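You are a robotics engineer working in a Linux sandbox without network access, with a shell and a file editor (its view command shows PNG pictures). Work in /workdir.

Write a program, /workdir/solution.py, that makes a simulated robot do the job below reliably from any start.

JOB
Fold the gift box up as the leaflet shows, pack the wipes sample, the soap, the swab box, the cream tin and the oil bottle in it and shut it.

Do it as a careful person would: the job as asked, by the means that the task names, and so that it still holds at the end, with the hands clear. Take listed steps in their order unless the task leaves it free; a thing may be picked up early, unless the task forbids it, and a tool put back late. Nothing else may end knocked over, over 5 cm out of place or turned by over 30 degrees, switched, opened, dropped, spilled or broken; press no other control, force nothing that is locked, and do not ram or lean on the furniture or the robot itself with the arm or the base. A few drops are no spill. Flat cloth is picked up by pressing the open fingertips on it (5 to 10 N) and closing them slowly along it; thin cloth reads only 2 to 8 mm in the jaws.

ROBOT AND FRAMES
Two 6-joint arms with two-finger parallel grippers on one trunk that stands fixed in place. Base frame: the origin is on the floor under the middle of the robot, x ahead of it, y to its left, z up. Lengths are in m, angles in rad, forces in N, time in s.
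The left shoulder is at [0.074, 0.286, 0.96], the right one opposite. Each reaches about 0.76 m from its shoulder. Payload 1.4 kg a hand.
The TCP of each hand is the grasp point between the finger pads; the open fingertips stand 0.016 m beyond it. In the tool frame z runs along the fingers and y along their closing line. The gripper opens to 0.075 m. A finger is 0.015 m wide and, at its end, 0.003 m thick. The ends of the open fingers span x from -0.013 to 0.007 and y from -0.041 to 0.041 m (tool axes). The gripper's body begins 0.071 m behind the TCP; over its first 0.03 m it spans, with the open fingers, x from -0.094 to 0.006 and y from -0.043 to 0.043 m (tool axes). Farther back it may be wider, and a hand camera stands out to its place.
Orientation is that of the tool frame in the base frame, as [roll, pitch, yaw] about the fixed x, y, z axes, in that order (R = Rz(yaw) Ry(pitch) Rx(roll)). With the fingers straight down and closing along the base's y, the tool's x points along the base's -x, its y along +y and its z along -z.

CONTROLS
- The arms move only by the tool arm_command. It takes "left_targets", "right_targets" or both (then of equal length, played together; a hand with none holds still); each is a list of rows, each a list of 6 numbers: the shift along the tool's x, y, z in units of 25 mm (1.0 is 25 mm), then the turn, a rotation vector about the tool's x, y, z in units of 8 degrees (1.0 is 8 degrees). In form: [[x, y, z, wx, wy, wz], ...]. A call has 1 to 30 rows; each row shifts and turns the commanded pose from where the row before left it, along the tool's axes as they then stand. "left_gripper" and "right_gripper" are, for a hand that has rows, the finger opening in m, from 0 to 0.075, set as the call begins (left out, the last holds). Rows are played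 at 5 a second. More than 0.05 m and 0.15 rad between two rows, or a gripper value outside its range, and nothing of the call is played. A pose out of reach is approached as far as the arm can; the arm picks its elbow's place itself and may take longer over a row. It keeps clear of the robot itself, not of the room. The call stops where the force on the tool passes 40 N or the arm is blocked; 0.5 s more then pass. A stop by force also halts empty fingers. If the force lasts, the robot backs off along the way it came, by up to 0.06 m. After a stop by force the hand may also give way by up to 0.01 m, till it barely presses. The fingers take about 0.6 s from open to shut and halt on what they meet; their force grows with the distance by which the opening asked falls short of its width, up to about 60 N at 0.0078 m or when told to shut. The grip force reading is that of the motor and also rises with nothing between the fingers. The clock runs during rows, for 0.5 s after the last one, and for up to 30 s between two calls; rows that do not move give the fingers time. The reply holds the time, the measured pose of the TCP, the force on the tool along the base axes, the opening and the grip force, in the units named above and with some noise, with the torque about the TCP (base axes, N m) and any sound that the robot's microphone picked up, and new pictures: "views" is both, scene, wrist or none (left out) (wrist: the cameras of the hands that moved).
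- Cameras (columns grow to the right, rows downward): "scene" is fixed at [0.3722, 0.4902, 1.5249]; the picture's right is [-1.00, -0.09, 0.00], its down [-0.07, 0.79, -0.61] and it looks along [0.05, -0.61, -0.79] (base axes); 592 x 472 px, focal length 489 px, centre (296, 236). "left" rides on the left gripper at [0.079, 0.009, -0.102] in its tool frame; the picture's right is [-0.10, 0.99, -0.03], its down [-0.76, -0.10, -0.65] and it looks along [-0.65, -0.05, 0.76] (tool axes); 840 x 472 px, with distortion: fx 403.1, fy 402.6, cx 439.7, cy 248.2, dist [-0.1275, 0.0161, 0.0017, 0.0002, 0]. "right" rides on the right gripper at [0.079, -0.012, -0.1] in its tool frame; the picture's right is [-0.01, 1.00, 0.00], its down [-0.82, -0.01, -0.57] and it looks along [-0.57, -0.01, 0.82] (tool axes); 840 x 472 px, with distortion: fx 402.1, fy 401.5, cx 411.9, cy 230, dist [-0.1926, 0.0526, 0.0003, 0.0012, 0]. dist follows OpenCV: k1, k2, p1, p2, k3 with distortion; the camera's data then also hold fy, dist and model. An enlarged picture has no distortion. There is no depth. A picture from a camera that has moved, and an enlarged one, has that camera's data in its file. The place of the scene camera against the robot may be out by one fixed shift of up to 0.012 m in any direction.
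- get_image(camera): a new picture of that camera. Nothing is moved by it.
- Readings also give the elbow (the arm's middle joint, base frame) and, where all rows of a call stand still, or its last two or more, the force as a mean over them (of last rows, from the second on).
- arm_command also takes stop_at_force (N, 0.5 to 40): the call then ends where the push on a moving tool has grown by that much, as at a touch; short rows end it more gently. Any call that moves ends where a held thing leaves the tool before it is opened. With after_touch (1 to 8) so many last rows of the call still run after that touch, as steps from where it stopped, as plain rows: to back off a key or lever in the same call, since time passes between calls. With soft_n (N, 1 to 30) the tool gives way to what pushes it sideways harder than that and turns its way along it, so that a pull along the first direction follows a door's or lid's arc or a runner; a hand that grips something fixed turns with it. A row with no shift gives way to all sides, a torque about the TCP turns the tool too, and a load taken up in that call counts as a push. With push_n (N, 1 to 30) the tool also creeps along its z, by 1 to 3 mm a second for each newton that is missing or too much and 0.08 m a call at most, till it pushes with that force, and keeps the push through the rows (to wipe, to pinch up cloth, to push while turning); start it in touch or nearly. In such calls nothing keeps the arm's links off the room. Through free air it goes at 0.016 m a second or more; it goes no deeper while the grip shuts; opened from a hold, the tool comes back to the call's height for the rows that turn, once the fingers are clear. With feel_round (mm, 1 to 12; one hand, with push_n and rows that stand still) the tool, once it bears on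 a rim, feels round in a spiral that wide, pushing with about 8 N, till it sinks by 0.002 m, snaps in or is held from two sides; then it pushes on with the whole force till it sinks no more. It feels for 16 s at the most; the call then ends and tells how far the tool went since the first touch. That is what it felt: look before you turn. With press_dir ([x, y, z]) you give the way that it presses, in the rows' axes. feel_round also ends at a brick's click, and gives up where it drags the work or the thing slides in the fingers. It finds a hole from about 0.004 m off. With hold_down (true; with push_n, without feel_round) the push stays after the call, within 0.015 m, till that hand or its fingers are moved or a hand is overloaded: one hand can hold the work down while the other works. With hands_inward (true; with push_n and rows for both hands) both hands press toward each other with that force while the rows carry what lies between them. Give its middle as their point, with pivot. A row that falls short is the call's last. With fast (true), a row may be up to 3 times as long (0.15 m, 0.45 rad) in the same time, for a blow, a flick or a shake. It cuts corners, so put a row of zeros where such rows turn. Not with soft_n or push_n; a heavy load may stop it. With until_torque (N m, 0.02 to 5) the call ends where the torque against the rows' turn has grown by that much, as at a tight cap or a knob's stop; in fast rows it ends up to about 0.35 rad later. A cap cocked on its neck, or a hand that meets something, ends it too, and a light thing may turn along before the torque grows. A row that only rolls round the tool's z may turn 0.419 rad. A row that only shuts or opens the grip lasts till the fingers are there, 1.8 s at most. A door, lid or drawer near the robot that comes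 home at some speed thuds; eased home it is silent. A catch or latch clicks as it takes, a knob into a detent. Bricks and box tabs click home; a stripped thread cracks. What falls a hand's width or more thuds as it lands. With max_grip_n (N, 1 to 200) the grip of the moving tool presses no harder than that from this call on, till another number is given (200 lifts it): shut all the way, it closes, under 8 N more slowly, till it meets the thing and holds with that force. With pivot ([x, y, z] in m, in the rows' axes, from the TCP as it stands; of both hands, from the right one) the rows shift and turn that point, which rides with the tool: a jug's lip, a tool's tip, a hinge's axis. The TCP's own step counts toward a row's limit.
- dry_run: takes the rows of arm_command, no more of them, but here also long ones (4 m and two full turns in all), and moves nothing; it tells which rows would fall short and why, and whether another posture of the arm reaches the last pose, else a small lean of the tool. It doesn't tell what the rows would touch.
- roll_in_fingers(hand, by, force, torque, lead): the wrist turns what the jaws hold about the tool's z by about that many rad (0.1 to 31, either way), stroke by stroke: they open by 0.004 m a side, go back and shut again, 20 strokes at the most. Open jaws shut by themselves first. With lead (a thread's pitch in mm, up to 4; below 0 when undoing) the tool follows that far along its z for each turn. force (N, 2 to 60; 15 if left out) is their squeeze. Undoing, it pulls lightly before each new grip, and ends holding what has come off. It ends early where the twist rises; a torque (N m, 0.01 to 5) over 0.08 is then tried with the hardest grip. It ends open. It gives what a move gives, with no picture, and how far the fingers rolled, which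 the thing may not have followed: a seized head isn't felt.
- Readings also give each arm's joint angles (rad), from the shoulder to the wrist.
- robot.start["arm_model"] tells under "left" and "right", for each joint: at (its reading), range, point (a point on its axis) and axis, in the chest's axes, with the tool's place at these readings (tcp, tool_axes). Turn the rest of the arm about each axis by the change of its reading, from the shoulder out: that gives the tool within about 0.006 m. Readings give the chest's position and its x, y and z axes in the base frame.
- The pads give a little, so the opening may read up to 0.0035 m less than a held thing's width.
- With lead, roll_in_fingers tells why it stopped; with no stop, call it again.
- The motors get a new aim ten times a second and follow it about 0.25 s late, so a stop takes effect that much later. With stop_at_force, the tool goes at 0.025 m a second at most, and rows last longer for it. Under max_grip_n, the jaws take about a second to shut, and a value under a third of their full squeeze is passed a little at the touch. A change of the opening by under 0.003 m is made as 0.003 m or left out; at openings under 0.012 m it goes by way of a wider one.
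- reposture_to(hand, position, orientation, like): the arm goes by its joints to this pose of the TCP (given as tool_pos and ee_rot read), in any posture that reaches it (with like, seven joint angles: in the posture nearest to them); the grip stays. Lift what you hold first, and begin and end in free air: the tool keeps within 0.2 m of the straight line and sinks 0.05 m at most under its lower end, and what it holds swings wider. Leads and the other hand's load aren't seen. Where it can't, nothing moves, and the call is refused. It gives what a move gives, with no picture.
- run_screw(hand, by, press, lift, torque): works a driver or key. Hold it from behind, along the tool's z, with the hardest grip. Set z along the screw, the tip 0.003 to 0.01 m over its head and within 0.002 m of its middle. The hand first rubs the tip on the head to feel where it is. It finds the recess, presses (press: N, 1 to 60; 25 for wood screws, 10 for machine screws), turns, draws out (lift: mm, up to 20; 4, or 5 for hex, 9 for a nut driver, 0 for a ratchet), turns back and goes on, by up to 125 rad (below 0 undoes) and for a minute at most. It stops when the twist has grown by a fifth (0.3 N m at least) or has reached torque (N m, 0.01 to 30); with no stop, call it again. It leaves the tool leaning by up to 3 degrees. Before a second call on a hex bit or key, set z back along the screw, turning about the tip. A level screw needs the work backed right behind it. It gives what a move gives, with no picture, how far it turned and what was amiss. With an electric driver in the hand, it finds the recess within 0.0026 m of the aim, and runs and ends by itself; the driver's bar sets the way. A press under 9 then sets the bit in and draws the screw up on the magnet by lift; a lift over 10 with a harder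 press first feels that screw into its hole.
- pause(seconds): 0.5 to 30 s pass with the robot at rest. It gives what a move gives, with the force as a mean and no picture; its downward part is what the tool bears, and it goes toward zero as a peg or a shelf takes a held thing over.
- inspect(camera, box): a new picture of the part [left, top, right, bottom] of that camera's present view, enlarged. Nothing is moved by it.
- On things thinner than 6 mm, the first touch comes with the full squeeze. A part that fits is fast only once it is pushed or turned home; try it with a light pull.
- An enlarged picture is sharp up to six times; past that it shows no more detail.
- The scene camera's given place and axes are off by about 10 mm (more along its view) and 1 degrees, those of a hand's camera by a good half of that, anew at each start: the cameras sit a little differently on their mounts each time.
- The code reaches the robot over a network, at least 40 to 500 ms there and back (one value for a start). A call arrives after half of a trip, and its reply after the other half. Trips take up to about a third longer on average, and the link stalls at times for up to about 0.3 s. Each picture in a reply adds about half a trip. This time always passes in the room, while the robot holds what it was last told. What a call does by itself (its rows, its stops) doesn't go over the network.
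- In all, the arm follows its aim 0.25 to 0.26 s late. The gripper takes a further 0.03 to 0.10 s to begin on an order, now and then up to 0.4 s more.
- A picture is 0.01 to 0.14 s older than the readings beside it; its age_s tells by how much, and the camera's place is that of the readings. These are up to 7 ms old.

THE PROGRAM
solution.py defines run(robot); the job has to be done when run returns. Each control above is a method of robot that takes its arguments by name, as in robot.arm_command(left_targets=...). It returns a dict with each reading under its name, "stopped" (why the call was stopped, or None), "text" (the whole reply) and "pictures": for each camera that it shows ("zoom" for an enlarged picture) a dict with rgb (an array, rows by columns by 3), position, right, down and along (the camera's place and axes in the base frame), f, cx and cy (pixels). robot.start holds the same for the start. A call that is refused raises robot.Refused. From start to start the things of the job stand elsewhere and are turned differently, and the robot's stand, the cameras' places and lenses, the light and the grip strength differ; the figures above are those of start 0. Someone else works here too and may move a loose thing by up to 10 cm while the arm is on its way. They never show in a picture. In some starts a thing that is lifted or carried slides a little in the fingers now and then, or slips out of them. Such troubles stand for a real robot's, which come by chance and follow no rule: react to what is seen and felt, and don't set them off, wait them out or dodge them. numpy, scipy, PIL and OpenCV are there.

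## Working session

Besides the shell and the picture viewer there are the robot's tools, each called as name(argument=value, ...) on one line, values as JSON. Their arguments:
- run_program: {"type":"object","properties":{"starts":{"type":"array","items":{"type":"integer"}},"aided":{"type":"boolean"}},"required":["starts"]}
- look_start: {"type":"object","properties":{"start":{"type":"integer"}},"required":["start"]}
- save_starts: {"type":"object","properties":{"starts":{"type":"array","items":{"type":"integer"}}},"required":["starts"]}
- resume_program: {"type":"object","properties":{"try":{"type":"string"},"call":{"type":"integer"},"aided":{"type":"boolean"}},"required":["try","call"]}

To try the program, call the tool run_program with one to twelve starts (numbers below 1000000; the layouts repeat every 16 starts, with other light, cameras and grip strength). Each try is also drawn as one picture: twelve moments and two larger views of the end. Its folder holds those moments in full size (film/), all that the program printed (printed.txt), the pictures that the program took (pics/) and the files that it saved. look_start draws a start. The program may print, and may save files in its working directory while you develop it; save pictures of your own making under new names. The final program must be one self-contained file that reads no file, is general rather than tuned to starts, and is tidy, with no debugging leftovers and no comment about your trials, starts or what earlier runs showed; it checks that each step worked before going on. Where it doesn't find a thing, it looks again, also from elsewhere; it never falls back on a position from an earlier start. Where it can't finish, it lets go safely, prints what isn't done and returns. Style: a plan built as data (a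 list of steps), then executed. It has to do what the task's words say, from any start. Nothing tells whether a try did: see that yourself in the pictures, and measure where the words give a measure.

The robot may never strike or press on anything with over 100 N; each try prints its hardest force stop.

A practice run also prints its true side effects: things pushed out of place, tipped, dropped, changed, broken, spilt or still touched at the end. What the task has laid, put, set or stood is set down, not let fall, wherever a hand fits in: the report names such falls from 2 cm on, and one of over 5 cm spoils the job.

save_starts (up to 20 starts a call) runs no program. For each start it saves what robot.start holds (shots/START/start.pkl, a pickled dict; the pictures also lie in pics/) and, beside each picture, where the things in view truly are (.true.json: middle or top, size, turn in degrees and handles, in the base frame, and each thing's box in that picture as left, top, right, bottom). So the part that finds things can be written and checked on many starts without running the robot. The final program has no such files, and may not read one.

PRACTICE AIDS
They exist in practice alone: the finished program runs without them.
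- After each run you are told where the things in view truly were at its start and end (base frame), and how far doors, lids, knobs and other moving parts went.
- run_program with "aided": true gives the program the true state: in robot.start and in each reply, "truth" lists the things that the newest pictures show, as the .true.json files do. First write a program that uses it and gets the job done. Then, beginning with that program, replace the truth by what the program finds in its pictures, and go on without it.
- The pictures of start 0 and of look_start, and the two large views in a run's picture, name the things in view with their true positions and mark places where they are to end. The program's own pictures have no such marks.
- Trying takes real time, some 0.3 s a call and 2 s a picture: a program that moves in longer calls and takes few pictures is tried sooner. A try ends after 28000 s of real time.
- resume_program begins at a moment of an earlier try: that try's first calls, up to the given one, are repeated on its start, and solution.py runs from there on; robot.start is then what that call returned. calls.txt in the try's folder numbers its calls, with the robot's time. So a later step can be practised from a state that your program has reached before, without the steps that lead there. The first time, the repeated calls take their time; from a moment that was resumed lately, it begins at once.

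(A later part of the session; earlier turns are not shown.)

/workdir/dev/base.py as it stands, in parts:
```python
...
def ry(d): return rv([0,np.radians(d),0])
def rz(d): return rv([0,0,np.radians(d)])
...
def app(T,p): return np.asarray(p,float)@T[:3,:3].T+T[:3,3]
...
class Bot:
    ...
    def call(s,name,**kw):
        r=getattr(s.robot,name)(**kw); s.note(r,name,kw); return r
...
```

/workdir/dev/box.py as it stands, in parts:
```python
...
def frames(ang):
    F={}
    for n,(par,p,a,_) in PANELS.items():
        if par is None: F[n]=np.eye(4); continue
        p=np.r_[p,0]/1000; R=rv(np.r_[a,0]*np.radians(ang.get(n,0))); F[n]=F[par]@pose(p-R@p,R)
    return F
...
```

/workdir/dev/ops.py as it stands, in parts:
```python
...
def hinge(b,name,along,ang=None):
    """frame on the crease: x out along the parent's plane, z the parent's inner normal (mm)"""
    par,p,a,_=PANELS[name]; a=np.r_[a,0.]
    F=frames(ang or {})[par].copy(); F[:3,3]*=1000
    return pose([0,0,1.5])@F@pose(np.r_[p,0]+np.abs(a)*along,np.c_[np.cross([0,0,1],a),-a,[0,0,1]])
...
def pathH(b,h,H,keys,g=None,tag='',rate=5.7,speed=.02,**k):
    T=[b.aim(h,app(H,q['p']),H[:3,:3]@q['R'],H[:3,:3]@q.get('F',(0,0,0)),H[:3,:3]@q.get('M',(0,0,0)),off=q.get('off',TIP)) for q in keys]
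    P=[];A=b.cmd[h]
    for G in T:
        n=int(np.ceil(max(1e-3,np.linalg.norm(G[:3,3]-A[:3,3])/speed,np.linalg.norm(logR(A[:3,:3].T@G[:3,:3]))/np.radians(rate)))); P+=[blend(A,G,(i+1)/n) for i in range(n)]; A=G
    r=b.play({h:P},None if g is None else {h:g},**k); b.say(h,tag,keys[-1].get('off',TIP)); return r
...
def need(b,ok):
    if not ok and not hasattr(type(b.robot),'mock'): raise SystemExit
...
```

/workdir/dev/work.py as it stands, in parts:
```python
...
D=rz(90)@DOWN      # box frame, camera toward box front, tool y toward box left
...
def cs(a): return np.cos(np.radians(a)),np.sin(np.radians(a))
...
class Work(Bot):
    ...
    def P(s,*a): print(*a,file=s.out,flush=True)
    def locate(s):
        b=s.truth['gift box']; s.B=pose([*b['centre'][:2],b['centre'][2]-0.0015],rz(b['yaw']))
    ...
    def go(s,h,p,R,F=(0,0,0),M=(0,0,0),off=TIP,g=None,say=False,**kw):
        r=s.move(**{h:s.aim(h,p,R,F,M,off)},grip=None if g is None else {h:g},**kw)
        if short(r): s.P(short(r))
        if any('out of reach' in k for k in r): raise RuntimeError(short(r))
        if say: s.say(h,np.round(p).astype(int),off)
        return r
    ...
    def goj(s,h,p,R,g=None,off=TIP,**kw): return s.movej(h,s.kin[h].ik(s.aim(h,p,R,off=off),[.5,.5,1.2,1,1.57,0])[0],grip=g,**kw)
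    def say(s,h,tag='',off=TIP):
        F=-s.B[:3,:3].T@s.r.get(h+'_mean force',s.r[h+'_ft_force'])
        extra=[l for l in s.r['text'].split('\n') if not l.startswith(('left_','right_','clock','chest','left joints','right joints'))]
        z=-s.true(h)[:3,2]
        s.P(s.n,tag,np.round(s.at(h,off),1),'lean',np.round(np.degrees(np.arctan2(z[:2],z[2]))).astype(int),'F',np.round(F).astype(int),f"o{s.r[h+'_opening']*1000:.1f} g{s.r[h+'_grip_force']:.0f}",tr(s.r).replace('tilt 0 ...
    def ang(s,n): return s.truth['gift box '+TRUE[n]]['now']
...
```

View /tmp/a.png

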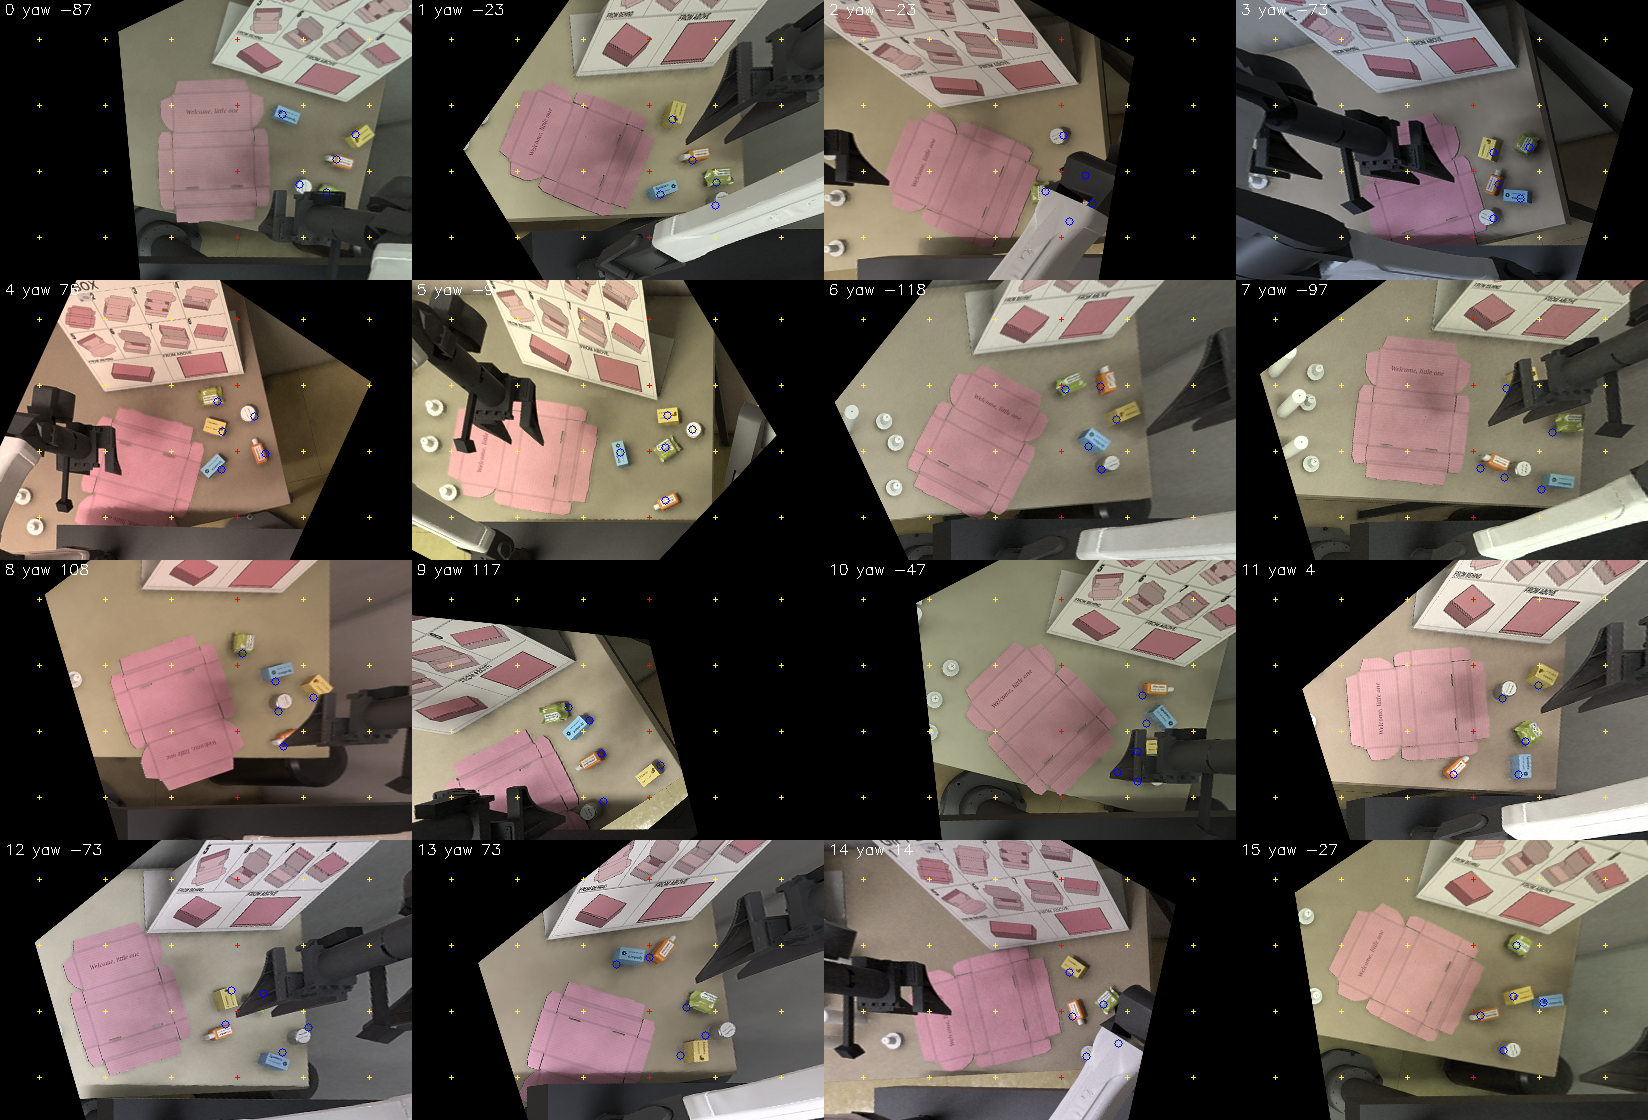

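```bash
cd /workdir && cat >> dev/ops.py <<'E'
def earedge(b,h,name,flip=0,top=58,G=20):
    b.locate(); e=-1 if name[0]=='f' else 1; side='side'+name[-1]
    H=hinge(b,side,e*(60.7+(32 if e<0 else 27))); Z=rz(180*flip)
    k=lambda a,z=1.5,f=0,m=0:dict(p=ry(-a)@[23.3,0,z],R=ry(-a)@D@Z,F=(0,0,-f),M=(0,-m,0))
    b.goj(h,app(H,[23.3,0,45]),H[:3,:3]@D@Z,g=.058,max_grip_n=200)
    pathH(b,h,H,[k(0,15),k(0,6),k(0,1.5,1),k(0,1.5,2)],tag='down')
    pathH(b,h,H,[k(0,1.5,.5)]*6,g=0,max_grip_n=G,tag='grip')
    for A in (np.linspace(0,25,6),np.linspace(30,top,6)): pathH(b,h,H,[k(a,1.5,3,.22*min(1,a/20)) for a in A],tag='lean',rate=3)
    pathH(b,h,H,[k(top-d,1.5,3*(1-d/24),.22*(1-d/24)) for d in (6,12,18,24)],tag='back')
    pathH(b,h,H,[k(top-24,3)]*3+[k(top-24,45)],g=.05,max_grip_n=200,tag='off')
def clamp(b,h,name,a1,flip=0,along=0,L=45,G=40,M=.22,N=3,wait=0,back=24):
    """straddle a half-raised wall, shut, lean it in"""
    b.locate(); H=hinge(b,name,along); Z=rz(180*flip); a0=b.ang(name) or 35; l0=min(30,90-a0); r=12
    g=90-l0-a0; w=(L-r)*cs(g)[1]; op=min(75,w+22); c=ry(-a0)@[r,0,0]+ry(l0)@[w/2,0,0]
    k=lambda a,m=0,n=0,up=0:dict(p=ry(-a)@[r+up,0,0],R=ry(90-a)@D@Z,M=(0,-m,0),F=(0,0,-n))
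    b.goj(h,app(H,c+ry(l0)@[0,0,50]),H[:3,:3]@ry(l0)@D@Z,g=op/1000,max_grip_n=200)
    pathH(b,h,H,[dict(p=c+ry(l0)@[0,0,z],R=ry(l0)@D@Z) for z in (10,0)],tag='in')
    pathH(b,h,H,[k(90-l0,M*min(1,g/20),N)],g=0,max_grip_n=G,speed=.003,tag='shut'); pathH(b,h,H,[k(90-l0,M*min(1,g/20),N)]*3,tag='shut')
    pathH(b,h,H,[k(a,M*min(1,(a-a0)/20),N) for a in np.linspace(90-l0,a1,12)],tag='twist')
    if wait: b.call('pause',seconds=wait); b.say(h,'held')
    pathH(b,h,H,[k(a1-d*back,M*(1-d),N*(1-d)) for d in (.25,.5,.75,1)],tag='back')
    pathH(b,h,H,[k(a1-back)]*3+[k(a1-back,up=50)],g=.025,tag='off')
E
cat > solution.py <<'E'
import sys; sys.path.insert(0,'/workdir/dev')
from ops import *
def run(robot):
    b=Work(robot,resume=('025',9)); h='left'
    earedge(b,h,'fearL',flip=1); need(b,b.ang('sideL')>20)
    clamp(b,h,'sideL',100,flip=1); need(b,b.ang('sideL')>50)
    clamp(b,h,'sideL',100,flip=1,wait=6)
    clamp(b,h,'sideL',115,flip=1)
    b.call('pause',seconds=10); b.say(h,'rest')
E
python dev/mock.py
```

```text
ok 28 calls 59 s
```

resume_program(try="025_start0", call=9, aided=true)

```text
start 0: the program ran to its end; ended at 49 s after 14 calls; force stops 0; side effects: none; picture: runs/026_start0/film.png
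truly, at the start (base frame, m): gift box middle [0.414, 0.071, 0.737], turned -87.0 degrees; wipes sample middle [0.337, -0.27, 0.747], turned 70.0 degrees; gift box inside top [0.416, 0.071, 0.739], turned -87.0 degrees; soap middle [0.511, -0.357, 0.746], turned 128.0 degrees; swab box middle [0.572, -0.136, 0.745], turned 70.0 degrees; cream tin middle [0.36, -0.189, 0.745], turned 3.0 degrees; oil bottle middle [0.437, -0.3, 0.745], turned 75.0 degrees; gift box inner wall middle [0.276, 0.064, 0.737], turned to 0.0 degrees (shut 90.0, open 0.0); gift box wall top middle [0.301, 0.065, 0.737], turned to 0.0 degrees (shut 90.0, open 0.0); gift box front wall middle [0.327, 0.067, 0.737], turned to -0.1 degrees (shut 90.0, open 0.0); gift box right front ear middle [0.332, -0.077, 0.737], turned to -0.0 degrees (shut 90.0, open 0.0); gift box left front ear middle [0.318, 0.21, 0.737], turned to -0.0 degrees (shut 90.0, open 0.0); gift box right side middle [0.421, -0.073, 0.737], turned to -0.0 degrees (shut 90.0, open 0.0); gift box left side middle [0.407, 0.215, 0.737], turned to -0.0 degrees (shut 90.0, open 0.0); gift box back wall middle [0.501, 0.075, 0.737], turned to -0.0 degrees (shut 90.0, open 0.0); gift box right back ear middle [0.507, -0.069, 0.737], turned to 0.0 degrees (shut 90.0, open 0.0)
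truly, at the end (base frame, m): gift box middle [0.413, 0.055, 0.737], turned -88.0 degrees; wipes sample middle [0.337, -0.27, 0.747], turned 70.0 degrees; gift box inside top [0.415, 0.055, 0.739], turned -88.0 degrees; soap middle [0.511, -0.357, 0.746], turned 128.0 degrees; swab box middle [0.572, -0.136, 0.745], turned 70.0 degrees; cream tin middle [0.36, -0.189, 0.745], turned 3.0 degrees; oil bottle middle [0.437, -0.3, 0.745], turned 75.0 degrees; gift box left side middle [0.408, 0.191, 0.754], turned to 48.5 degrees (shut 90.0, open 0.0); gift box left front ear middle [0.319, 0.183, 0.757], turned to 10.2 degrees (shut 90.0, open 0.0); gift box left back ear middle [0.494, 0.194, 0.754], turned to -0.0 degrees (shut 90.0, open 0.0); gift box front wall middle [0.327, 0.051, 0.737], turned to 0.0 degrees (shut 90.0, open 0.0); gift box left lid wing middle [0.579, 0.195, 0.737], turned to 0.0 degrees (shut 90.0, open 0.0); gift box back wall middle [0.5, 0.058, 0.737], turned to -0.0 degrees (shut 90.0, open 0.0); gift box wall top middle [0.301, 0.05, 0.737], turned to 0.1 degrees (shut 90.0, open 0.0); tub nozzle middle [0.424, 0.392, 0.749], turned -145.0 degrees; gift box inner wall middle [0.276, 0.049, 0.737], turned to 0.0 degrees (shut 90.0, open 0.0)
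truly, parts that move: gift box inner wall turns from 90 (shut) to 0 (open) degrees: 0 at the start, 0 to 0 on the way, 0 at the end; gift box wall top turns from 90 (shut) to 0 (open) degrees: 0 at the start, 0 to 0.1 on the way, 0.1 at the end; gift box front wall turns from 90 (shut) to 0 (open) degrees: -0.1 at the start, -0.1 to 0.1 on the way, 0 at the end; gift box right front ear turns from 90 (shut) to 0 (open) degrees: -0 at the start, -0 to 0.1 on the way, 0.1 at the end; gift box left front ear turns from 90 (shut) to 0 (open) degrees: -0 at the start, -0 to 34.3 on the way, 10.2 at the end; gift box right side turns from 90 (shut) to 0 (open) degrees: -0 at the start, -0 to -0 on the way, -0 at the end; gift box left side turns from 90 (shut) to 0 (open) degrees: -0 at the start, -0 to 97.9 on the way, 48.5 at the end; gift box back wall turns from 90 (shut) to 0 (open) degrees: -0 at the start, -0.2 to -0 on the way, -0 at the end
```

```bash
/workdir/dev/o
```

```text
/workdir/runs/026_start0
11 down [-143.5 -93.6 2.] lean [0 0] F [0 0 -1] o58.1 g0 box [415 71 737] -87 fearL=11
12 grip [-143. -93.7 2.4] lean [0 0] F [0 0 0] o38.9 g17 box [416 68 737] -87 fearL=11
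13 lean [-142.5 -93.8 11.6] lean [25 1] F [1 2 -3] o38.9 g17 box [416 68 737] -87 sideL=24 fearL=10
14 lean [-132.2 -93.9 22.3] lean [58 1] F [1 1 -2] o38.9 g16 box [416 68 737] -87 sideL=57 fearL=10
15 back [-140. -94.7 15.3] lean [35 0] F [1 0 -1] o38.9 g17 box [415 68 737] -87 sideL=34 fearL=10
16 off [-119.4 -92.5 49.3] lean [34 0] F [1 1 0] o49.9 g0 box [415 67 737] -87 sideL=26 fearL=10
18 in [-145.3 2.5 10.5] lean [-30 0] F [5 0 -8] o40.8 g0 box [415 67 737] -87 sideL=26 fearL=10
19 shut [-130.5 2.5 14.] lean [-30 0] F [2 1 -6] o7.7 g8 box [413 59 737] -88 sideL=47 fearL=10
20 shut [-125.7 3.5 17.6] lean [-31 0] F [1 0 -6] o2.4 g37 box [414 58 737] -88 sideL=58 fearL=10
21 twist [-114.5 2.8 19.8] lean [9 -1] F [0 1 -7] o2.4 g37 box [414 60 737] -87 sideL=98 fearL=10
22 back [-121.4 3.6 20.1] lean [-15 0] F [-1 0 -1] o2.2 g37 box [413 60 737] -88 sideL=75 fearL=10
23 off [-135. -1.3 58.3] lean [-14 0] F [-1 -1 0] o25.2 g0 box [413 55 737] -88 sideL=48 fearL=10
```

```bash
cd /workdir && cat > solution.py <<'E'
import sys; sys.path.insert(0,'/workdir/dev')
from ops import *
def run(robot):
    b=Work(robot,resume=('026',23)); h='left'
    clamp(b,h,'sideL',100,flip=1,back=35)
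    clamp(b,h,'sideL',100,flip=1,wait=15,back=35)
    clamp(b,h,'sideL',120,flip=1,back=45)
    clamp(b,h,'sideL',140,flip=1,back=55,M=.3)
    b.call('pause',seconds=10); b.say(h,'rest')
E
python dev/mock.py; tail -3 runs/026*/calls.txt
```

```text
21 44.6 s arm_command
22 46.8 s arm_command
23 48.8 s arm_commandTraceback (most recent call last):
  File "/workdir/dev/mock.py", line 35, in <module>
    m=Mock(int(sys.argv[1]) if len(sys.argv)>1 else 0); runpy.run_path('/workdir/solution.py')['run'](m); print('ok',m.n,'calls',round(m.t),'s')
                                                        ~~~~~~~~~~~~~~~~~~~~~~~~~~~~~~~~~~~~~~~~~~~~~^^^
  File "/workdir/solution.py", line 8, in run
    clamp(b,h,'sideL',140,flip=1,back=55,M=.3)
    ~~~~~^^^^^^^^^^^^^^^^^^^^^^^^^^^^^^^^^^^^^
  File "/workdir/dev/ops.py", line 105, in clamp
    pathH(b,h,H,[k(a,M*min(1,(a-a0)/20),N) for a in np.linspace(90-l0,a1,12)],tag='twist')
    ~~~~~^^^^^^^^^^^^^^^^^^^^^^^^^^^^^^^^^^^^^^^^^^^^^^^^^^^^^^^^^^^^^^^^^^^^^^^^^^^^^^^^^
  File "/workdir/dev/ops.py", line 9, in pathH
    T=[b.aim(h,app(H,q['p']),H[:3,:3]@q['R'],H[:3,:3]@q.get('F',(0,0,0)),H[:3,:3]@q.get('M',(0,0,0)),off=q.get('off',TIP)) for q in keys]
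       ~~~~~^^^^^^^^^^^^^^^^^^^^^^^^^^^^^^^^^^^^^^^^^^^^^^^^^^^^^^^^^^^^^^^^^^^^^^^^^^^^^^^^^^^^^^^^^^^^^^^^^^^^^^^^^^^^^^
  File "/workdir/dev/work.py", line 40, in aim
    if e>2e-3: raise RuntimeError(f'unreachable {h} {p} {e} {q}')
               ^^^^^^^^^^^^^^^^^^^^^^^^^^^^^^^^^^^^^^^^^^^^^^^^^^
RuntimeError: unreachable left [-112.3075    0.        9.2135] 0.08180824058317812 [0.5857 1.5286 0.4616 1.4829 2.2407 0.833 ]
```

```bash
cd /workdir && sed -i 's/140,flip=1,back=55/132,flip=1,back=50/' solution.py && python dev/mock.py
```

```text
ok 28 calls 56 s
```

resume_program(try="026_start0", call=23, aided=true)

```text
start 0: the program ran to its end; ended at 128 s after 30 calls; force stops 0; side effects: none; picture: runs/027_start0/film.png
truly, at the start (base frame, m): gift box middle [0.414, 0.071, 0.737], turned -87.0 degrees; wipes sample middle [0.337, -0.27, 0.747], turned 70.0 degrees; gift box inside top [0.416, 0.071, 0.739], turned -87.0 degrees; soap middle [0.511, -0.357, 0.746], turned 128.0 degrees; swab box middle [0.572, -0.136, 0.745], turned 70.0 degrees; cream tin middle [0.36, -0.189, 0.745], turned 3.0 degrees; oil bottle middle [0.437, -0.3, 0.745], turned 75.0 degrees; gift box inner wall middle [0.276, 0.064, 0.737], turned to 0.0 degrees (shut 90.0, open 0.0); gift box wall top middle [0.301, 0.065, 0.737], turned to 0.0 degrees (shut 90.0, open 0.0); gift box front wall middle [0.327, 0.067, 0.737], turned to -0.1 degrees (shut 90.0, open 0.0); gift box right front ear middle [0.332, -0.077, 0.737], turned to -0.0 degrees (shut 90.0, open 0.0); gift box left front ear middle [0.318, 0.21, 0.737], turned to -0.0 degrees (shut 90.0, open 0.0); gift box right side middle [0.421, -0.073, 0.737], turned to -0.0 degrees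 (shut 90.0, open 0.0); gift box left side middle [0.407, 0.215, 0.737], turned to -0.0 degrees (shut 90.0, open 0.0); gift box back wall middle [0.501, 0.075, 0.737], turned to -0.0 degrees (shut 90.0, open 0.0); gift box right back ear middle [0.507, -0.069, 0.737], turned to 0.0 degrees (shut 90.0, open 0.0)
truly, at the end (base frame, m): gift box middle [0.401, 0.051, 0.737], turned -91.0 degrees; wipes sample middle [0.337, -0.27, 0.747], turned 70.0 degrees; gift box inside top [0.402, 0.051, 0.739], turned -91.0 degrees; soap middle [0.511, -0.357, 0.746], turned 128.0 degrees; swab box middle [0.572, -0.145, 0.745], turned 73.0 degrees; cream tin middle [0.36, -0.189, 0.745], turned 3.0 degrees; oil bottle middle [0.437, -0.3, 0.745], turned 75.0 degrees; gift box left side middle [0.404, 0.181, 0.759], turned to 69.6 degrees (shut 90.0, open 0.0); gift box left front ear middle [0.315, 0.179, 0.76], turned to 9.0 degrees (shut 90.0, open 0.0); gift box back wall middle [0.487, 0.049, 0.737], turned to 0.2 degrees (shut 90.0, open 0.0); gift box front wall middle [0.314, 0.053, 0.737], turned to -0.7 degrees (shut 90.0, open 0.0); gift box left lid wing middle [0.575, 0.181, 0.737], turned to 0.1 degrees (shut 90.0, open 0.0); gift box wall top middle [0.288, 0.054, 0.737], turned to 0.6 degrees (shut 90.0, open 0.0); gift box inner wall middle [0.263, 0.055, 0.738], turned to 1.1 degrees (shut 90.0, open 0.0); gift box lid middle [0.569, 0.047, 0.737], turned to 0.1 degrees (shut 90.0, open 0.0); gift box right side middle [0.397, -0.093, 0.737], turned to 0.0 degrees (shut 90.0, open 0.0)
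truly, parts that move: gift box inner wall turns from 90 (shut) to 0 (open) degrees: 0 at the start, 0 to 2.3 on the way, 1.1 at the end; gift box wall top turns from 90 (shut) to 0 (open) degrees: 0 at the start, 0 to 1 on the way, 0.6 at the end; gift box front wall turns from 90 (shut) to 0 (open) degrees: -0.1 at the start, -4.5 to 0.2 on the way, -0.7 at the end; gift box right front ear turns from 90 (shut) to 0 (open) degrees: -0 at the start, -0 to 0.1 on the way, 0.1 at the end; gift box left front ear turns from 90 (shut) to 0 (open) degrees: -0 at the start, -0 to 11.3 on the way, 9 at the end; gift box right side turns from 90 (shut) to 0 (open) degrees: -0 at the start, -0 to -0 on the way, 0 at the end; gift box left side turns from 90 (shut) to 0 (open) degrees: -0 at the start, -0 to 131.9 on the way, 69.6 at the end; gift box back wall turns from 90 (shut) to 0 (open) degrees: -0 at the start, -0.2 to 1 on the way, 0.2 at the end
```

```bash
/workdir/dev/o
```

```text
/workdir/runs/027_start0
25 in [-134.3 2.7 11.3] lean [-30 0] F [0 -1 1] o28.3 g0 box [413 55 737] -88 sideL=48 fearL=10
26 shut [-128.6 0.2 9.4] lean [-30 0] F [1 1 -4] o2.4 g48 box [412 56 737] -88 sideL=60 fearL=10
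27 shut [-129.2 0.2 9.2] lean [-30 0] F [1 1 -5] o2.2 g37 box [412 56 737] -88 sideL=60 fearL=10
28 twist [-123.7 -0.5 10.6] lean [11 0] F [0 -1 -2] o2.2 g36 box [411 58 737] -89 sideL=100 fearL=10
29 back [-126.8 -0.5 12.4] lean [-24 0] F [0 0 0] o2.2 g37 box [411 54 739] -89 tilt 1 sideL=65 fearL=10
30 off [-146.9 0.5 54.3] lean [-25 0] F [0 -3 2] o25.2 g0 box [411 54 737] -89 sideL=52 fearL=10
32 in [-132.2 2.4 11.5] lean [-30 0] F [1 1 -1] o25.2 g0 box [411 54 737] -89 sideL=52 fearL=10
33 shut [-128.5 0.6 9.6] lean [-30 0] F [2 0 -3] o2.4 g45 box [409 55 737] -89 sideL=60 fearL=10
34 shut [-128.5 0.5 9.4] lean [-30 0] F [0 0 -3] o2.2 g37 box [409 55 737] -89 sideL=60 fearL=10
35 twist [-123.4 0.2 10.4] lean [11 0] F [-1 -1 -1] o2.2 g38 box [408 56 737] -89 sideL=100 fearL=10
36 held [-122.7 -0.9 10.1] lean [11 0] F [0 0 -2] o2.2 g37 box [408 56 737] -89 sideL=100 fearL=10
37 back [-127.5 0.5 13.2] lean [-25 0] F [-1 0 0] o2.2 g37 box [407 53 739] -90 tilt 1 sideL=65 fearL=10
38 off [-147.8 -0.8 53.4] lean [-25 1] F [0 1 0] o25.2 g0 box [407 53 737] -90 sideL=59 fearL=10
40 in [-128.5 2. 13.6] lean [-30 -1] F [1 0 0] o22.1 g0 box [407 53 737] -90 sideL=59 fearL=10
41 shut [-128.3 -0.4 10.2] lean [-30 0] F [0 0 -2] o2.2 g37 box [406 54 737] -90 sideL=60 fearL=10
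42 shut [-128.3 -0.4 10.2] lean [-30 0] F [0 0 -1] o2.2 g36 box [406 54 737] -90 sideL=60 fearL=10
43 twist [-117.9 -3.9 11.9] lean [30 1] F [1 2 -3] o2.4 g37 box [402 53 739] -91 tilt 1 front=-4 top=1 inner=2 back=1 sideL=119 fearL=10
44 back [-124.3 0.1 12.2] lean [-15 0] F [0 -1 1] o2.2 g37 box [404 51 738] -91 front=-1 top=1 inner=1 sideL=75 fearL=10
45 off [-136.1 -1.7 57.4] lean [-15 1] F [0 1 0] o25.2 g0 box [403 51 737] -91 front=-1 top=1 inner=1 sideL=63 fearL=10
47 in [-127.8 2.6 13.9] lean [-27 0] F [1 -1 0] o22.1 g0 box [403 51 737] -91 front=-1 top=1 inner=1 sideL=63 fearL=10
48 shut [-128.9 1. 10.8] lean [-27 0] F [0 1 -5] o2.2 g36 box [403 52 737] -91 top=1 inner=1 sideL=64 fearL=10
49 shut [-128.9 1. 10.8] lean [-27 0] F [0 0 -4] o2.2 g36 box [403 52 737] -91 top=1 inner=1 sideL=64 fearL=10
50 twist [-117.1 -1.7 9.7] lean [43 1] F [1 1 -3] o2.2 g36 box [401 52 738] -91 tilt 1 front=-2 top=1 inner=1 back=1 sideL=132 fearL=3 bearL=-1
51 back [-125.2 0.4 12.8] lean [-7 0] F [0 -1 -1] o2.2 g36 box [401 52 738] -91 tilt 1 front=-1 top=1 inner=1 back=1 sideL=83 fearL=9 bearL=-1
52 off [-131.3 -0.6 58.6] lean [-7 0] F [-1 0 1] o25.2 g0 box [401 51 737] -91 front=-1 top=1 inner=1 sideL=70 fearL=9 bearL=-1
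53 rest [-131. 0.7 59.8] lean [-7 0] F [0 0 0] o25.2 g0 box [401 51 737] -91 front=-1 top=1 inner=1 sideL=70 fearL=9 bearL=-1
```

```bash
cd /workdir
cat >> dev/ops.py <<'E'
def hold(b,h,p,R,N=15):
    b.locate(); I=np.eye(4); b.goj(h,[*p,70],R,g=0,max_grip_n=200)
    pathH(b,h,I,[dict(p=[*p,z],R=R,F=(0,0,-f)) for z,f in((20,0),(10,0),(5,0),(3,3),(3,8),(3,N))],tag='hold')
def push(b,h,name,angles,r=37,along=0,flip=0,lean=10,M=.2,ang=None,start=True):
    H=hinge(b,name,along,ang); R=ry(lean)@D@rz(180*flip)
    k=lambda a,m:dict(p=ry(-a)@[r,0,-1.5]+[2.5,0,0],R=R,F=ry(-a)@[0,0,m/r*1000])
    if start: b.goj(h,app(H,[45,0,70]),H[:3,:3]@R,g=0,max_grip_n=200); pathH(b,h,H,[dict(p=[45,0,28],R=R)],tag='start')
    pathH(b,h,H,[k(a,M) for a in angles],tag='push')
E
cat > solution.py <<'E'
import sys; sys.path.insert(0,'/workdir/dev')
from ops import *
def run(robot):
    b=Work(robot,resume=('027',53)); h='left'
    b.go(h,[-170,0,80],D)
    hold(b,'right',(50,0),ry(20)@D)
    push(b,h,'sideL',np.arange(60,131,10),flip=1)
    b.call('pause',seconds=30); b.say(h,'held')
    push(b,h,'sideL',np.arange(130,50,-10),flip=1,start=False,M=0)
    push(b,h,'sideL',np.arange(60,151,10),flip=1,start=False)
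    push(b,h,'sideL',np.arange(150,50,-10),flip=1,start=False,M=0)
    push(b,h,'sideL',np.arange(60,161,10),flip=1,start=False)
    push(b,h,'sideL',[170,175],flip=1,start=False,M=.4)
    push(b,h,'sideL',np.arange(170,50,-10),flip=1,start=False,M=0)
E
python dev/mock.py
```

```text
ok 12 calls 30 s
```

resume_program(try="027_start0", call=53, aided=true)

```text
start 0: the program ran to its end; ended at 186 s after 13 calls; force stops 0; side effects: gift is still touched; gift left side is still touched; picture: runs/028_start0/film.png
truly, at the start (base frame, m): gift box middle [0.414, 0.071, 0.737], turned -87.0 degrees; wipes sample middle [0.337, -0.27, 0.747], turned 70.0 degrees; gift box inside top [0.416, 0.071, 0.739], turned -87.0 degrees; soap middle [0.511, -0.357, 0.746], turned 128.0 degrees; swab box middle [0.572, -0.136, 0.745], turned 70.0 degrees; cream tin middle [0.36, -0.189, 0.745], turned 3.0 degrees; oil bottle middle [0.437, -0.3, 0.745], turned 75.0 degrees; gift box inner wall middle [0.276, 0.064, 0.737], turned to 0.0 degrees (shut 90.0, open 0.0); gift box wall top middle [0.301, 0.065, 0.737], turned to 0.0 degrees (shut 90.0, open 0.0); gift box front wall middle [0.327, 0.067, 0.737], turned to -0.1 degrees (shut 90.0, open 0.0); gift box right front ear middle [0.332, -0.077, 0.737], turned to -0.0 degrees (shut 90.0, open 0.0); gift box left front ear middle [0.318, 0.21, 0.737], turned to -0.0 degrees (shut 90.0, open 0.0); gift box right side middle [0.421, -0.073, 0.737], turned to -0.0 degrees (shut 90.0, open 0.0); gift box left side middle [0.407, 0.215, 0.737], turned to -0.0 degrees (shut 90.0, open 0.0); gift box back wall middle [0.501, 0.075, 0.737], turned to -0.0 degrees (shut 90.0, open 0.0); gift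 box right back ear middle [0.507, -0.069, 0.737], turned to 0.0 degrees (shut 90.0, open 0.0)
truly, at the end (base frame, m): gift box middle [0.401, 0.05, 0.737], turned -91.0 degrees; wipes sample middle [0.337, -0.27, 0.747], turned 70.0 degrees; gift box inside top [0.402, 0.05, 0.739], turned -91.0 degrees; soap middle [0.511, -0.357, 0.746], turned 128.0 degrees; swab box middle [0.572, -0.146, 0.745], turned 73.0 degrees; cream tin middle [0.36, -0.189, 0.745], turned 3.0 degrees; gift box left side middle [0.403, 0.184, 0.756], turned to 56.8 degrees (shut 90.0, open 0.0); gift box right side middle [0.397, -0.094, 0.737], turned to 0.2 degrees (shut 90.0, open 0.0); gift box left back ear middle [0.49, 0.182, 0.756], turned to -1.2 degrees (shut 90.0, open 0.0); gift box left front ear middle [0.314, 0.185, 0.756], turned to 1.3 degrees (shut 90.0, open 0.0); gift box front wall middle [0.314, 0.052, 0.737], turned to -0.0 degrees (shut 90.0, open 0.0); gift box back wall middle [0.487, 0.048, 0.737], turned to 0.0 degrees (shut 90.0, open 0.0); gift box right back ear middle [0.484, -0.096, 0.738], turned to 1.0 degrees (shut 90.0, open 0.0); gift box right front ear middle [0.308, -0.092, 0.737], turned to 0.2 degrees (shut 90.0, open 0.0); gift box wall top middle [0.288, 0.052, 0.737], turned to 0.4 degrees (shut 90.0, open 0.0); gift box inner wall middle [0.263, 0.053, 0.738], turned to 1.0 degrees (shut 90.0, open 0.0)
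truly, parts that move: gift box inner wall turns from 90 (shut) to 0 (open) degrees: 0 at the start, 0 to 2.3 on the way, 1 at the end; gift box wall top turns from 90 (shut) to 0 (open) degrees: 0 at the start, 0 to 1 on the way, 0.4 at the end; gift box front wall turns from 90 (shut) to 0 (open) degrees: -0.1 at the start, -4.5 to 0.6 on the way, -0 at the end; gift box right front ear turns from 90 (shut) to 0 (open) degrees: -0 at the start, -0 to 0.2 on the way, 0.2 at the end; gift box left front ear turns from 90 (shut) to 0 (open) degrees: -0 at the start, -5.9 to 10.2 on the way, 1.3 at the end; gift box right side turns from 90 (shut) to 0 (open) degrees: -0 at the start, -0 to 0.2 on the way, 0.2 at the end; gift box left side turns from 90 (shut) to 0 (open) degrees: -0 at the start, -0 to 137.9 on the way, 56.8 at the end; gift box back wall turns from 90 (shut) to 0 (open) degrees: -0 at the start, -0.2 to 1 on the way, 0 at the end
```

```bash
/workdir/dev/o
```

```text
/workdir/runs/028_start0
56 hold [52.3 -1. 0.5] lean [19 0] F [-2 -2 -18] o0.0 g46 box [401 51 737] -91 front=1 top=1 sideL=70 fearL=9 bearL=-1 bearR=1
58 start [-166.1 2.6 31.9] lean [-10 -1] F [0 1 0] o0.0 g43 box [401 51 737] -91 front=1 top=1 sideL=70 fearL=9 bearL=-1 bearR=1
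59 push [-93.6 1.1 30.5] lean [-11 0] F [3 0 0] o0.0 g43 box [401 50 737] -91 sideL=134 bearL=-1 bearR=1
60 held [-94.3 1.4 30.5] lean [-11 0] F [2 0 -2] o0.0 g43 box [401 50 737] -91 sideL=134 bearL=-1 bearR=1
61 push [-143.8 1.3 32.3] lean [-10 0] F [1 0 0] o0.0 g43 box [401 50 737] -91 sideL=80 fearL=6 bearL=-1 bearR=1
62 push [-90.3 0.3 29.3] lean [-11 0] F [1 1 -7] o0.0 g43 box [401 50 737] -91 sideL=138 fearL=-6 bearL=-6 bearR=1
63 push [-142.4 2. 32.8] lean [-10 0] F [0 -3 0] o0.0 g43 box [401 50 737] -91 sideL=81 fearL=1 bearL=-1 bearR=1
64 push [-85.4 -1.6 7.4] lean [-11 0] F [0 0 -1] o0.0 g44 box [401 50 737] -91 sideL=81 fearL=1 bearL=-1 bearR=1
65 push [-87.7 -3.9 0.9] lean [-10 1] F [-1 1 -7] o0.0 g43 box [401 50 737] -91 sideL=81 fearL=1 bearL=-1 bearR=1
66 push [-139.8 1.9 32.2] lean [-10 0] F [-1 -1 0] o0.0 g43 box [401 50 737] -91 sideL=57 fearL=1 bearL=-1 bearR=1
```

```bash
cd /workdir
cat >> dev/ops.py <<'E'
_h=np.arange(0,70,1.); _t=np.interp(_h,[0,25,42,68],[2.5,5,10,22])
FINGER=np.concatenate([np.c_[6-(12+.91*_h)*u,s*_t,-_h] for s in(-1,1) for u in np.linspace(0,1,7)])
def mm(F): F=F.copy(); F[:3,3]=F[:3,3]*1000+[0,0,1.5]; return F
def touch(name,ang,xy,R):
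    """tip place at which the shut fingers touch the panel's outer face; xy on the flat blank"""
    F=mm(frames(ang)[name]); P=FINGER@(F[:3,:3].T@R).T+[*xy,0]
    O=np.array(PANELS[name][3],np.float32); ins=np.array([cv2.pointPolygonTest(O,(float(p[0]),float(p[1])),False)>=0 for p in P])
    return app(F,[*xy,-1.5-P[ins,2].max()]),F[:3,2]
def earpush(b,h,name,R,angles,side=81,r=36,M=.07,start=True):
    b.locate(); s=-1 if name[-1]=='L' else 1; e=-1 if name[0]=='f' else 1; I=np.eye(4); keys=[]
    for a in angles:
        p,n=touch(name,{'side'+name[-1]:side+M*80*cs(a)[0],name:a},(s*145,e*(60.7+r)),R); keys.append(dict(p=p,R=R,F=n*M/r*1000))
    if start: b.goj(h,keys[0]['p']+[0,0,50],R,g=0,max_grip_n=200)
    pathH(b,h,I,keys,tag='ear')
E
cat > solution.py <<'E'
import sys; sys.path.insert(0,'/workdir/dev')
from ops import *
def run(robot):
    b=Work(robot,resume=('028',63)); h='left'; R=D@rz(180)
    b.go(h,[-160,0,70],R)
    earpush(b,h,'fearL',R,np.arange(-20,141,10))
    earpush(b,h,'fearL',R,np.arange(140,40,-10),M=0,start=False)
    earpush(b,h,'fearL',R,np.arange(60,171,10),start=False)
    earpush(b,h,'fearL',R,np.arange(170,40,-10),M=0,start=False)
    earpush(b,h,'fearL',R,np.arange(60,191,10),start=False)
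    b.call('pause',seconds=30); b.call('pause',seconds=30); b.say(h,'held')
    earpush(b,h,'fearL',R,np.arange(170,40,-10),M=0,start=False)
E
python dev/mock.py
```

```text
Traceback (most recent call last):
  File "/workdir/dev/mock.py", line 35, in <module>
    m=Mock(int(sys.argv[1]) if len(sys.argv)>1 else 0); runpy.run_path('/workdir/solution.py')['run'](m); print('ok',m.n,'calls',round(m.t),'s')
                                                        ~~~~~~~~~~~~~~~~~~~~~~~~~~~~~~~~~~~~~~~~~~~~~^^^
  File "/workdir/solution.py", line 5, in run
    b.go(h,[-160,0,70],R)
    ~~~~^^^^^^^^^^^^^^^^^
  File "/workdir/dev/work.py", line 46, in go
    r=s.move(**{h:s.aim(h,p,R,F,M,off)},grip=None if g is None else {h:g},**kw)
                  ~~~~~^^^^^^^^^^^^^^^
  File "/workdir/dev/work.py", line 40, in aim
    if e>2e-3: raise RuntimeError(f'unreachable {h} {p} {e} {q}')
               ^^^^^^^^^^^^^^^^^^^^^^^^^^^^^^^^^^^^^^^^^^^^^^^^^^
RuntimeError: unreachable left [-160, 0, 70] 0.16238617858200816 [ 0.3084  0.3431  2.109   0.6924  1.5686 -2.0575]
```

resume_program(try="028_start0", call=63, aided=true)

```text
start 0: the program crashed; ended at 179 s after 0 calls; force stops 0; side effects: gift is still touched; picture: runs/029_start0/film.png
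truly, at the start (base frame, m): gift box middle [0.414, 0.071, 0.737], turned -87.0 degrees; wipes sample middle [0.337, -0.27, 0.747], turned 70.0 degrees; gift box inside top [0.416, 0.071, 0.739], turned -87.0 degrees; soap middle [0.511, -0.357, 0.746], turned 128.0 degrees; swab box middle [0.572, -0.136, 0.745], turned 70.0 degrees; cream tin middle [0.36, -0.189, 0.745], turned 3.0 degrees; oil bottle middle [0.437, -0.3, 0.745], turned 75.0 degrees; gift box inner wall middle [0.276, 0.064, 0.737], turned to 0.0 degrees (shut 90.0, open 0.0); gift box wall top middle [0.301, 0.065, 0.737], turned to 0.0 degrees (shut 90.0, open 0.0); gift box front wall middle [0.327, 0.067, 0.737], turned to -0.1 degrees (shut 90.0, open 0.0); gift box right front ear middle [0.332, -0.077, 0.737], turned to -0.0 degrees (shut 90.0, open 0.0); gift box left front ear middle [0.318, 0.21, 0.737], turned to -0.0 degrees (shut 90.0, open 0.0); gift box right side middle [0.421, -0.073, 0.737], turned to -0.0 degrees (shut 90.0, open 0.0); gift box left side middle [0.407, 0.215, 0.737], turned to -0.0 degrees (shut 90.0, open 0.0); gift box back wall middle [0.501, 0.075, 0.737], turned to -0.0 degrees (shut 90.0, open 0.0); gift box right back ear middle [0.507, -0.069, 0.737], turned to 0.0 degrees (shut 90.0, open 0.0)
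truly, at the end (base frame, m): gift box middle [0.401, 0.05, 0.737], turned -91.0 degrees; wipes sample middle [0.337, -0.27, 0.747], turned 70.0 degrees; gift box inside top [0.402, 0.05, 0.739], turned -91.0 degrees; soap middle [0.511, -0.357, 0.746], turned 128.0 degrees; swab box middle [0.572, -0.146, 0.745], turned 73.0 degrees; cream tin middle [0.36, -0.189, 0.745], turned 3.0 degrees; gift box left side middle [0.403, 0.175, 0.76], turned to 80.6 degrees (shut 90.0, open 0.0); gift box right side middle [0.397, -0.094, 0.737], turned to 0.2 degrees (shut 90.0, open 0.0); gift box left back ear middle [0.489, 0.174, 0.759], turned to -1.2 degrees (shut 90.0, open 0.0); gift box left front ear middle [0.314, 0.176, 0.76], turned to 1.3 degrees (shut 90.0, open 0.0); gift box front wall middle [0.314, 0.052, 0.737], turned to -0.0 degrees (shut 90.0, open 0.0); gift box back wall middle [0.487, 0.048, 0.737], turned to 0.0 degrees (shut 90.0, open 0.0); gift box right back ear middle [0.484, -0.096, 0.738], turned to 1.0 degrees (shut 90.0, open 0.0); gift box right front ear middle [0.308, -0.092, 0.737], turned to 0.2 degrees (shut 90.0, open 0.0); gift box wall top middle [0.288, 0.052, 0.737], turned to 0.4 degrees (shut 90.0, open 0.0); gift box inner wall middle [0.263, 0.053, 0.738], turned to 1.0 degrees (shut 90.0, open 0.0)
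truly, parts that move: gift box inner wall turns from 90 (shut) to 0 (open) degrees: 0 at the start, 0 to 1.1 on the way, 1 at the end; gift box wall top turns from 90 (shut) to 0 (open) degrees: 0 at the start, 0 to 0.6 on the way, 0.4 at the end; gift box front wall turns from 90 (shut) to 0 (open) degrees: -0.1 at the start, -0.7 to 0.6 on the way, -0 at the end; gift box right front ear turns from 90 (shut) to 0 (open) degrees: -0 at the start, -0 to 0.2 on the way, 0.2 at the end; gift box left front ear turns from 90 (shut) to 0 (open) degrees: -0 at the start, -5.9 to 9 on the way, 1.3 at the end; gift box right side turns from 90 (shut) to 0 (open) degrees: -0 at the start, -0 to 0.2 on the way, 0.2 at the end; gift box left side turns from 90 (shut) to 0 (open) degrees: -0 at the start, -0 to 137.9 on the way, 80.6 at the end; gift box back wall turns from 90 (shut) to 0 (open) degrees: -0 at the start, -0 to 0.2 on the way, 0 at the end
Traceback (most recent call last):
  File "solution.py", line 5, in run
    b.go(h,[-160,0,70],R)
    ~~~~^^^^^^^^^^^^^^^^^
  File "/workdir/dev/work.py", line 46, in go
    r=s.move(**{h:s.aim(h,p,R,F,M,off)},grip=None if g is None else {h:g},**kw)
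                  ~~~~~^^^^^^^^^^^^^^^
  File "/workdir/dev/work.py", line 40, in aim
    if e>2e-3: raise RuntimeError(f'unreachable {h} {p} {e} {q}')
               ^^^^^^^^^^^^^^^^^^^^^^^^^^^^^^^^^^^^^^^^^^^^^^^^^^
RuntimeError: unreachable left [-160, 0, 70] 0.16238617858200816 [ 0.3084  0.3431  2.109   0.6924  1.5686 -2.0575]
```

```bash
/workdir/dev/o
```

```text
/workdir/runs/029_start0
```

```bash
cd /workdir && sed -i 's/R=D@rz(180)/R=D/' solution.py && python dev/mock.py 2>&1 | tail -1
```

```text
ok 8 calls 24 s
```

resume_program(try="028_start0", call=63, aided=true)

```text
start 0: the program ran to its end; ended at 262 s after 10 calls; force stops 0; side effects: gift is still touched; gift left front ear is still touched; picture: runs/030_start0/film.png
truly, at the start (base frame, m): gift box middle [0.414, 0.071, 0.737], turned -87.0 degrees; wipes sample middle [0.337, -0.27, 0.747], turned 70.0 degrees; gift box inside top [0.416, 0.071, 0.739], turned -87.0 degrees; soap middle [0.511, -0.357, 0.746], turned 128.0 degrees; swab box middle [0.572, -0.136, 0.745], turned 70.0 degrees; cream tin middle [0.36, -0.189, 0.745], turned 3.0 degrees; oil bottle middle [0.437, -0.3, 0.745], turned 75.0 degrees; gift box inner wall middle [0.276, 0.064, 0.737], turned to 0.0 degrees (shut 90.0, open 0.0); gift box wall top middle [0.301, 0.065, 0.737], turned to 0.0 degrees (shut 90.0, open 0.0); gift box front wall middle [0.327, 0.067, 0.737], turned to -0.1 degrees (shut 90.0, open 0.0); gift box right front ear middle [0.332, -0.077, 0.737], turned to -0.0 degrees (shut 90.0, open 0.0); gift box left front ear middle [0.318, 0.21, 0.737], turned to -0.0 degrees (shut 90.0, open 0.0); gift box right side middle [0.421, -0.073, 0.737], turned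 to -0.0 degrees (shut 90.0, open 0.0); gift box left side middle [0.407, 0.215, 0.737], turned to -0.0 degrees (shut 90.0, open 0.0); gift box back wall middle [0.501, 0.075, 0.737], turned to -0.0 degrees (shut 90.0, open 0.0); gift box right back ear middle [0.507, -0.069, 0.737], turned to 0.0 degrees (shut 90.0, open 0.0)
truly, at the end (base frame, m): gift box middle [0.406, 0.048, 0.737], turned -93.0 degrees; wipes sample middle [0.337, -0.27, 0.747], turned 70.0 degrees; gift box inside top [0.408, 0.047, 0.739], turned -93.0 degrees; soap middle [0.511, -0.357, 0.746], turned 128.0 degrees; swab box middle [0.572, -0.156, 0.745], turned 76.0 degrees; cream tin middle [0.36, -0.189, 0.745], turned 3.0 degrees; oil bottle middle [0.437, -0.3, 0.745], turned 75.0 degrees; gift box left front ear middle [0.324, 0.166, 0.759], turned to 8.4 degrees (shut 90.0, open 0.0); gift box right side middle [0.397, -0.096, 0.737], turned to 0.2 degrees (shut 90.0, open 0.0); gift box left side middle [0.413, 0.165, 0.76], turned to 99.8 degrees (shut 90.0, open 0.0); gift box front wall middle [0.319, 0.053, 0.737], turned to -0.0 degrees (shut 90.0, open 0.0); gift box back wall middle [0.493, 0.042, 0.737], turned to 0.0 degrees (shut 90.0, open 0.0); gift box right back ear middle [0.483, -0.101, 0.738], turned to 1.0 degrees (shut 90.0, open 0.0); gift box right front ear middle [0.308, -0.091, 0.737], turned to 0.2 degrees (shut 90.0, open 0.0); gift box wall top middle [0.293, 0.054, 0.737], turned to 0.2 degrees (shut 90.0, open 0.0); gift box inner wall middle [0.268, 0.056, 0.738], turned to 0.9 degrees (shut 90.0, open 0.0)
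truly, parts that move: gift box inner wall turns from 90 (shut) to 0 (open) degrees: 0 at the start, 0 to 1 on the way, 0.9 at the end; gift box wall top turns from 90 (shut) to 0 (open) degrees: 0 at the start, -0.1 to 0.4 on the way, 0.2 at the end; gift box front wall turns from 90 (shut) to 0 (open) degrees: -0.1 at the start, -1.1 to -0 on the way, -0 at the end; gift box right front ear turns from 90 (shut) to 0 (open) degrees: -0 at the start, -0 to 0.2 on the way, 0.2 at the end; gift box left front ear turns from 90 (shut) to 0 (open) degrees: -0 at the start, -0 to 11.5 on the way, 8.4 at the end; gift box right side turns from 90 (shut) to 0 (open) degrees: -0 at the start, -0 to 0.2 on the way, 0.2 at the end; gift box left side turns from 90 (shut) to 0 (open) degrees: -0 at the start, -0 to 104.3 on the way, 99.8 at the end; gift box back wall turns from 90 (shut) to 0 (open) degrees: -0 at the start, -0 to 0.3 on the way, 0 at the end
```

```bash
/workdir/dev/o
```

```text
/workdir/runs/030_start0
66 ear [-117.4 -70.1 35.6] lean [5 6] F [1 5 -2] o0.0 g44 box [402 50 738] -92 front=-1 inner=1 sideL=104 fearL=10 bearR=1
67 ear [-118.3 -98.7 25.6] lean [2 -1] F [1 -1 -1] o0.0 g42 box [402 50 737] -92 inner=1 sideL=99 fearL=12 bearR=1
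68 ear [-131.9 -60.3 38.6] lean [3 7] F [1 5 -5] o0.0 g43 box [407 49 737] -94 inner=1 sideL=87 fearL=6 bearR=1
69 ear [-116.6 -100.4 26.4] lean [2 0] F [1 -1 0] o0.0 g43 box [408 49 737] -94 sideL=102 fearL=8 bearR=1
70 ear [-138.8 -28.7 23.4] lean [2 1] F [1 0 0] o0.0 g43 box [408 49 737] -94 sideL=81 fearL=6 bearL=-1 bearR=1
72 held [-138.9 -28.2 24.] lean [3 1] F [0 0 0] o0.0 g43 box [408 49 737] -94 sideL=81 fearL=6 bearL=-1 bearR=1
73 ear [-117.5 -100. 24.8] lean [2 0] F [1 -2 0] o0.0 g44 box [406 48 737] -93 inner=1 sideL=100 fearL=8 bearR=1
```

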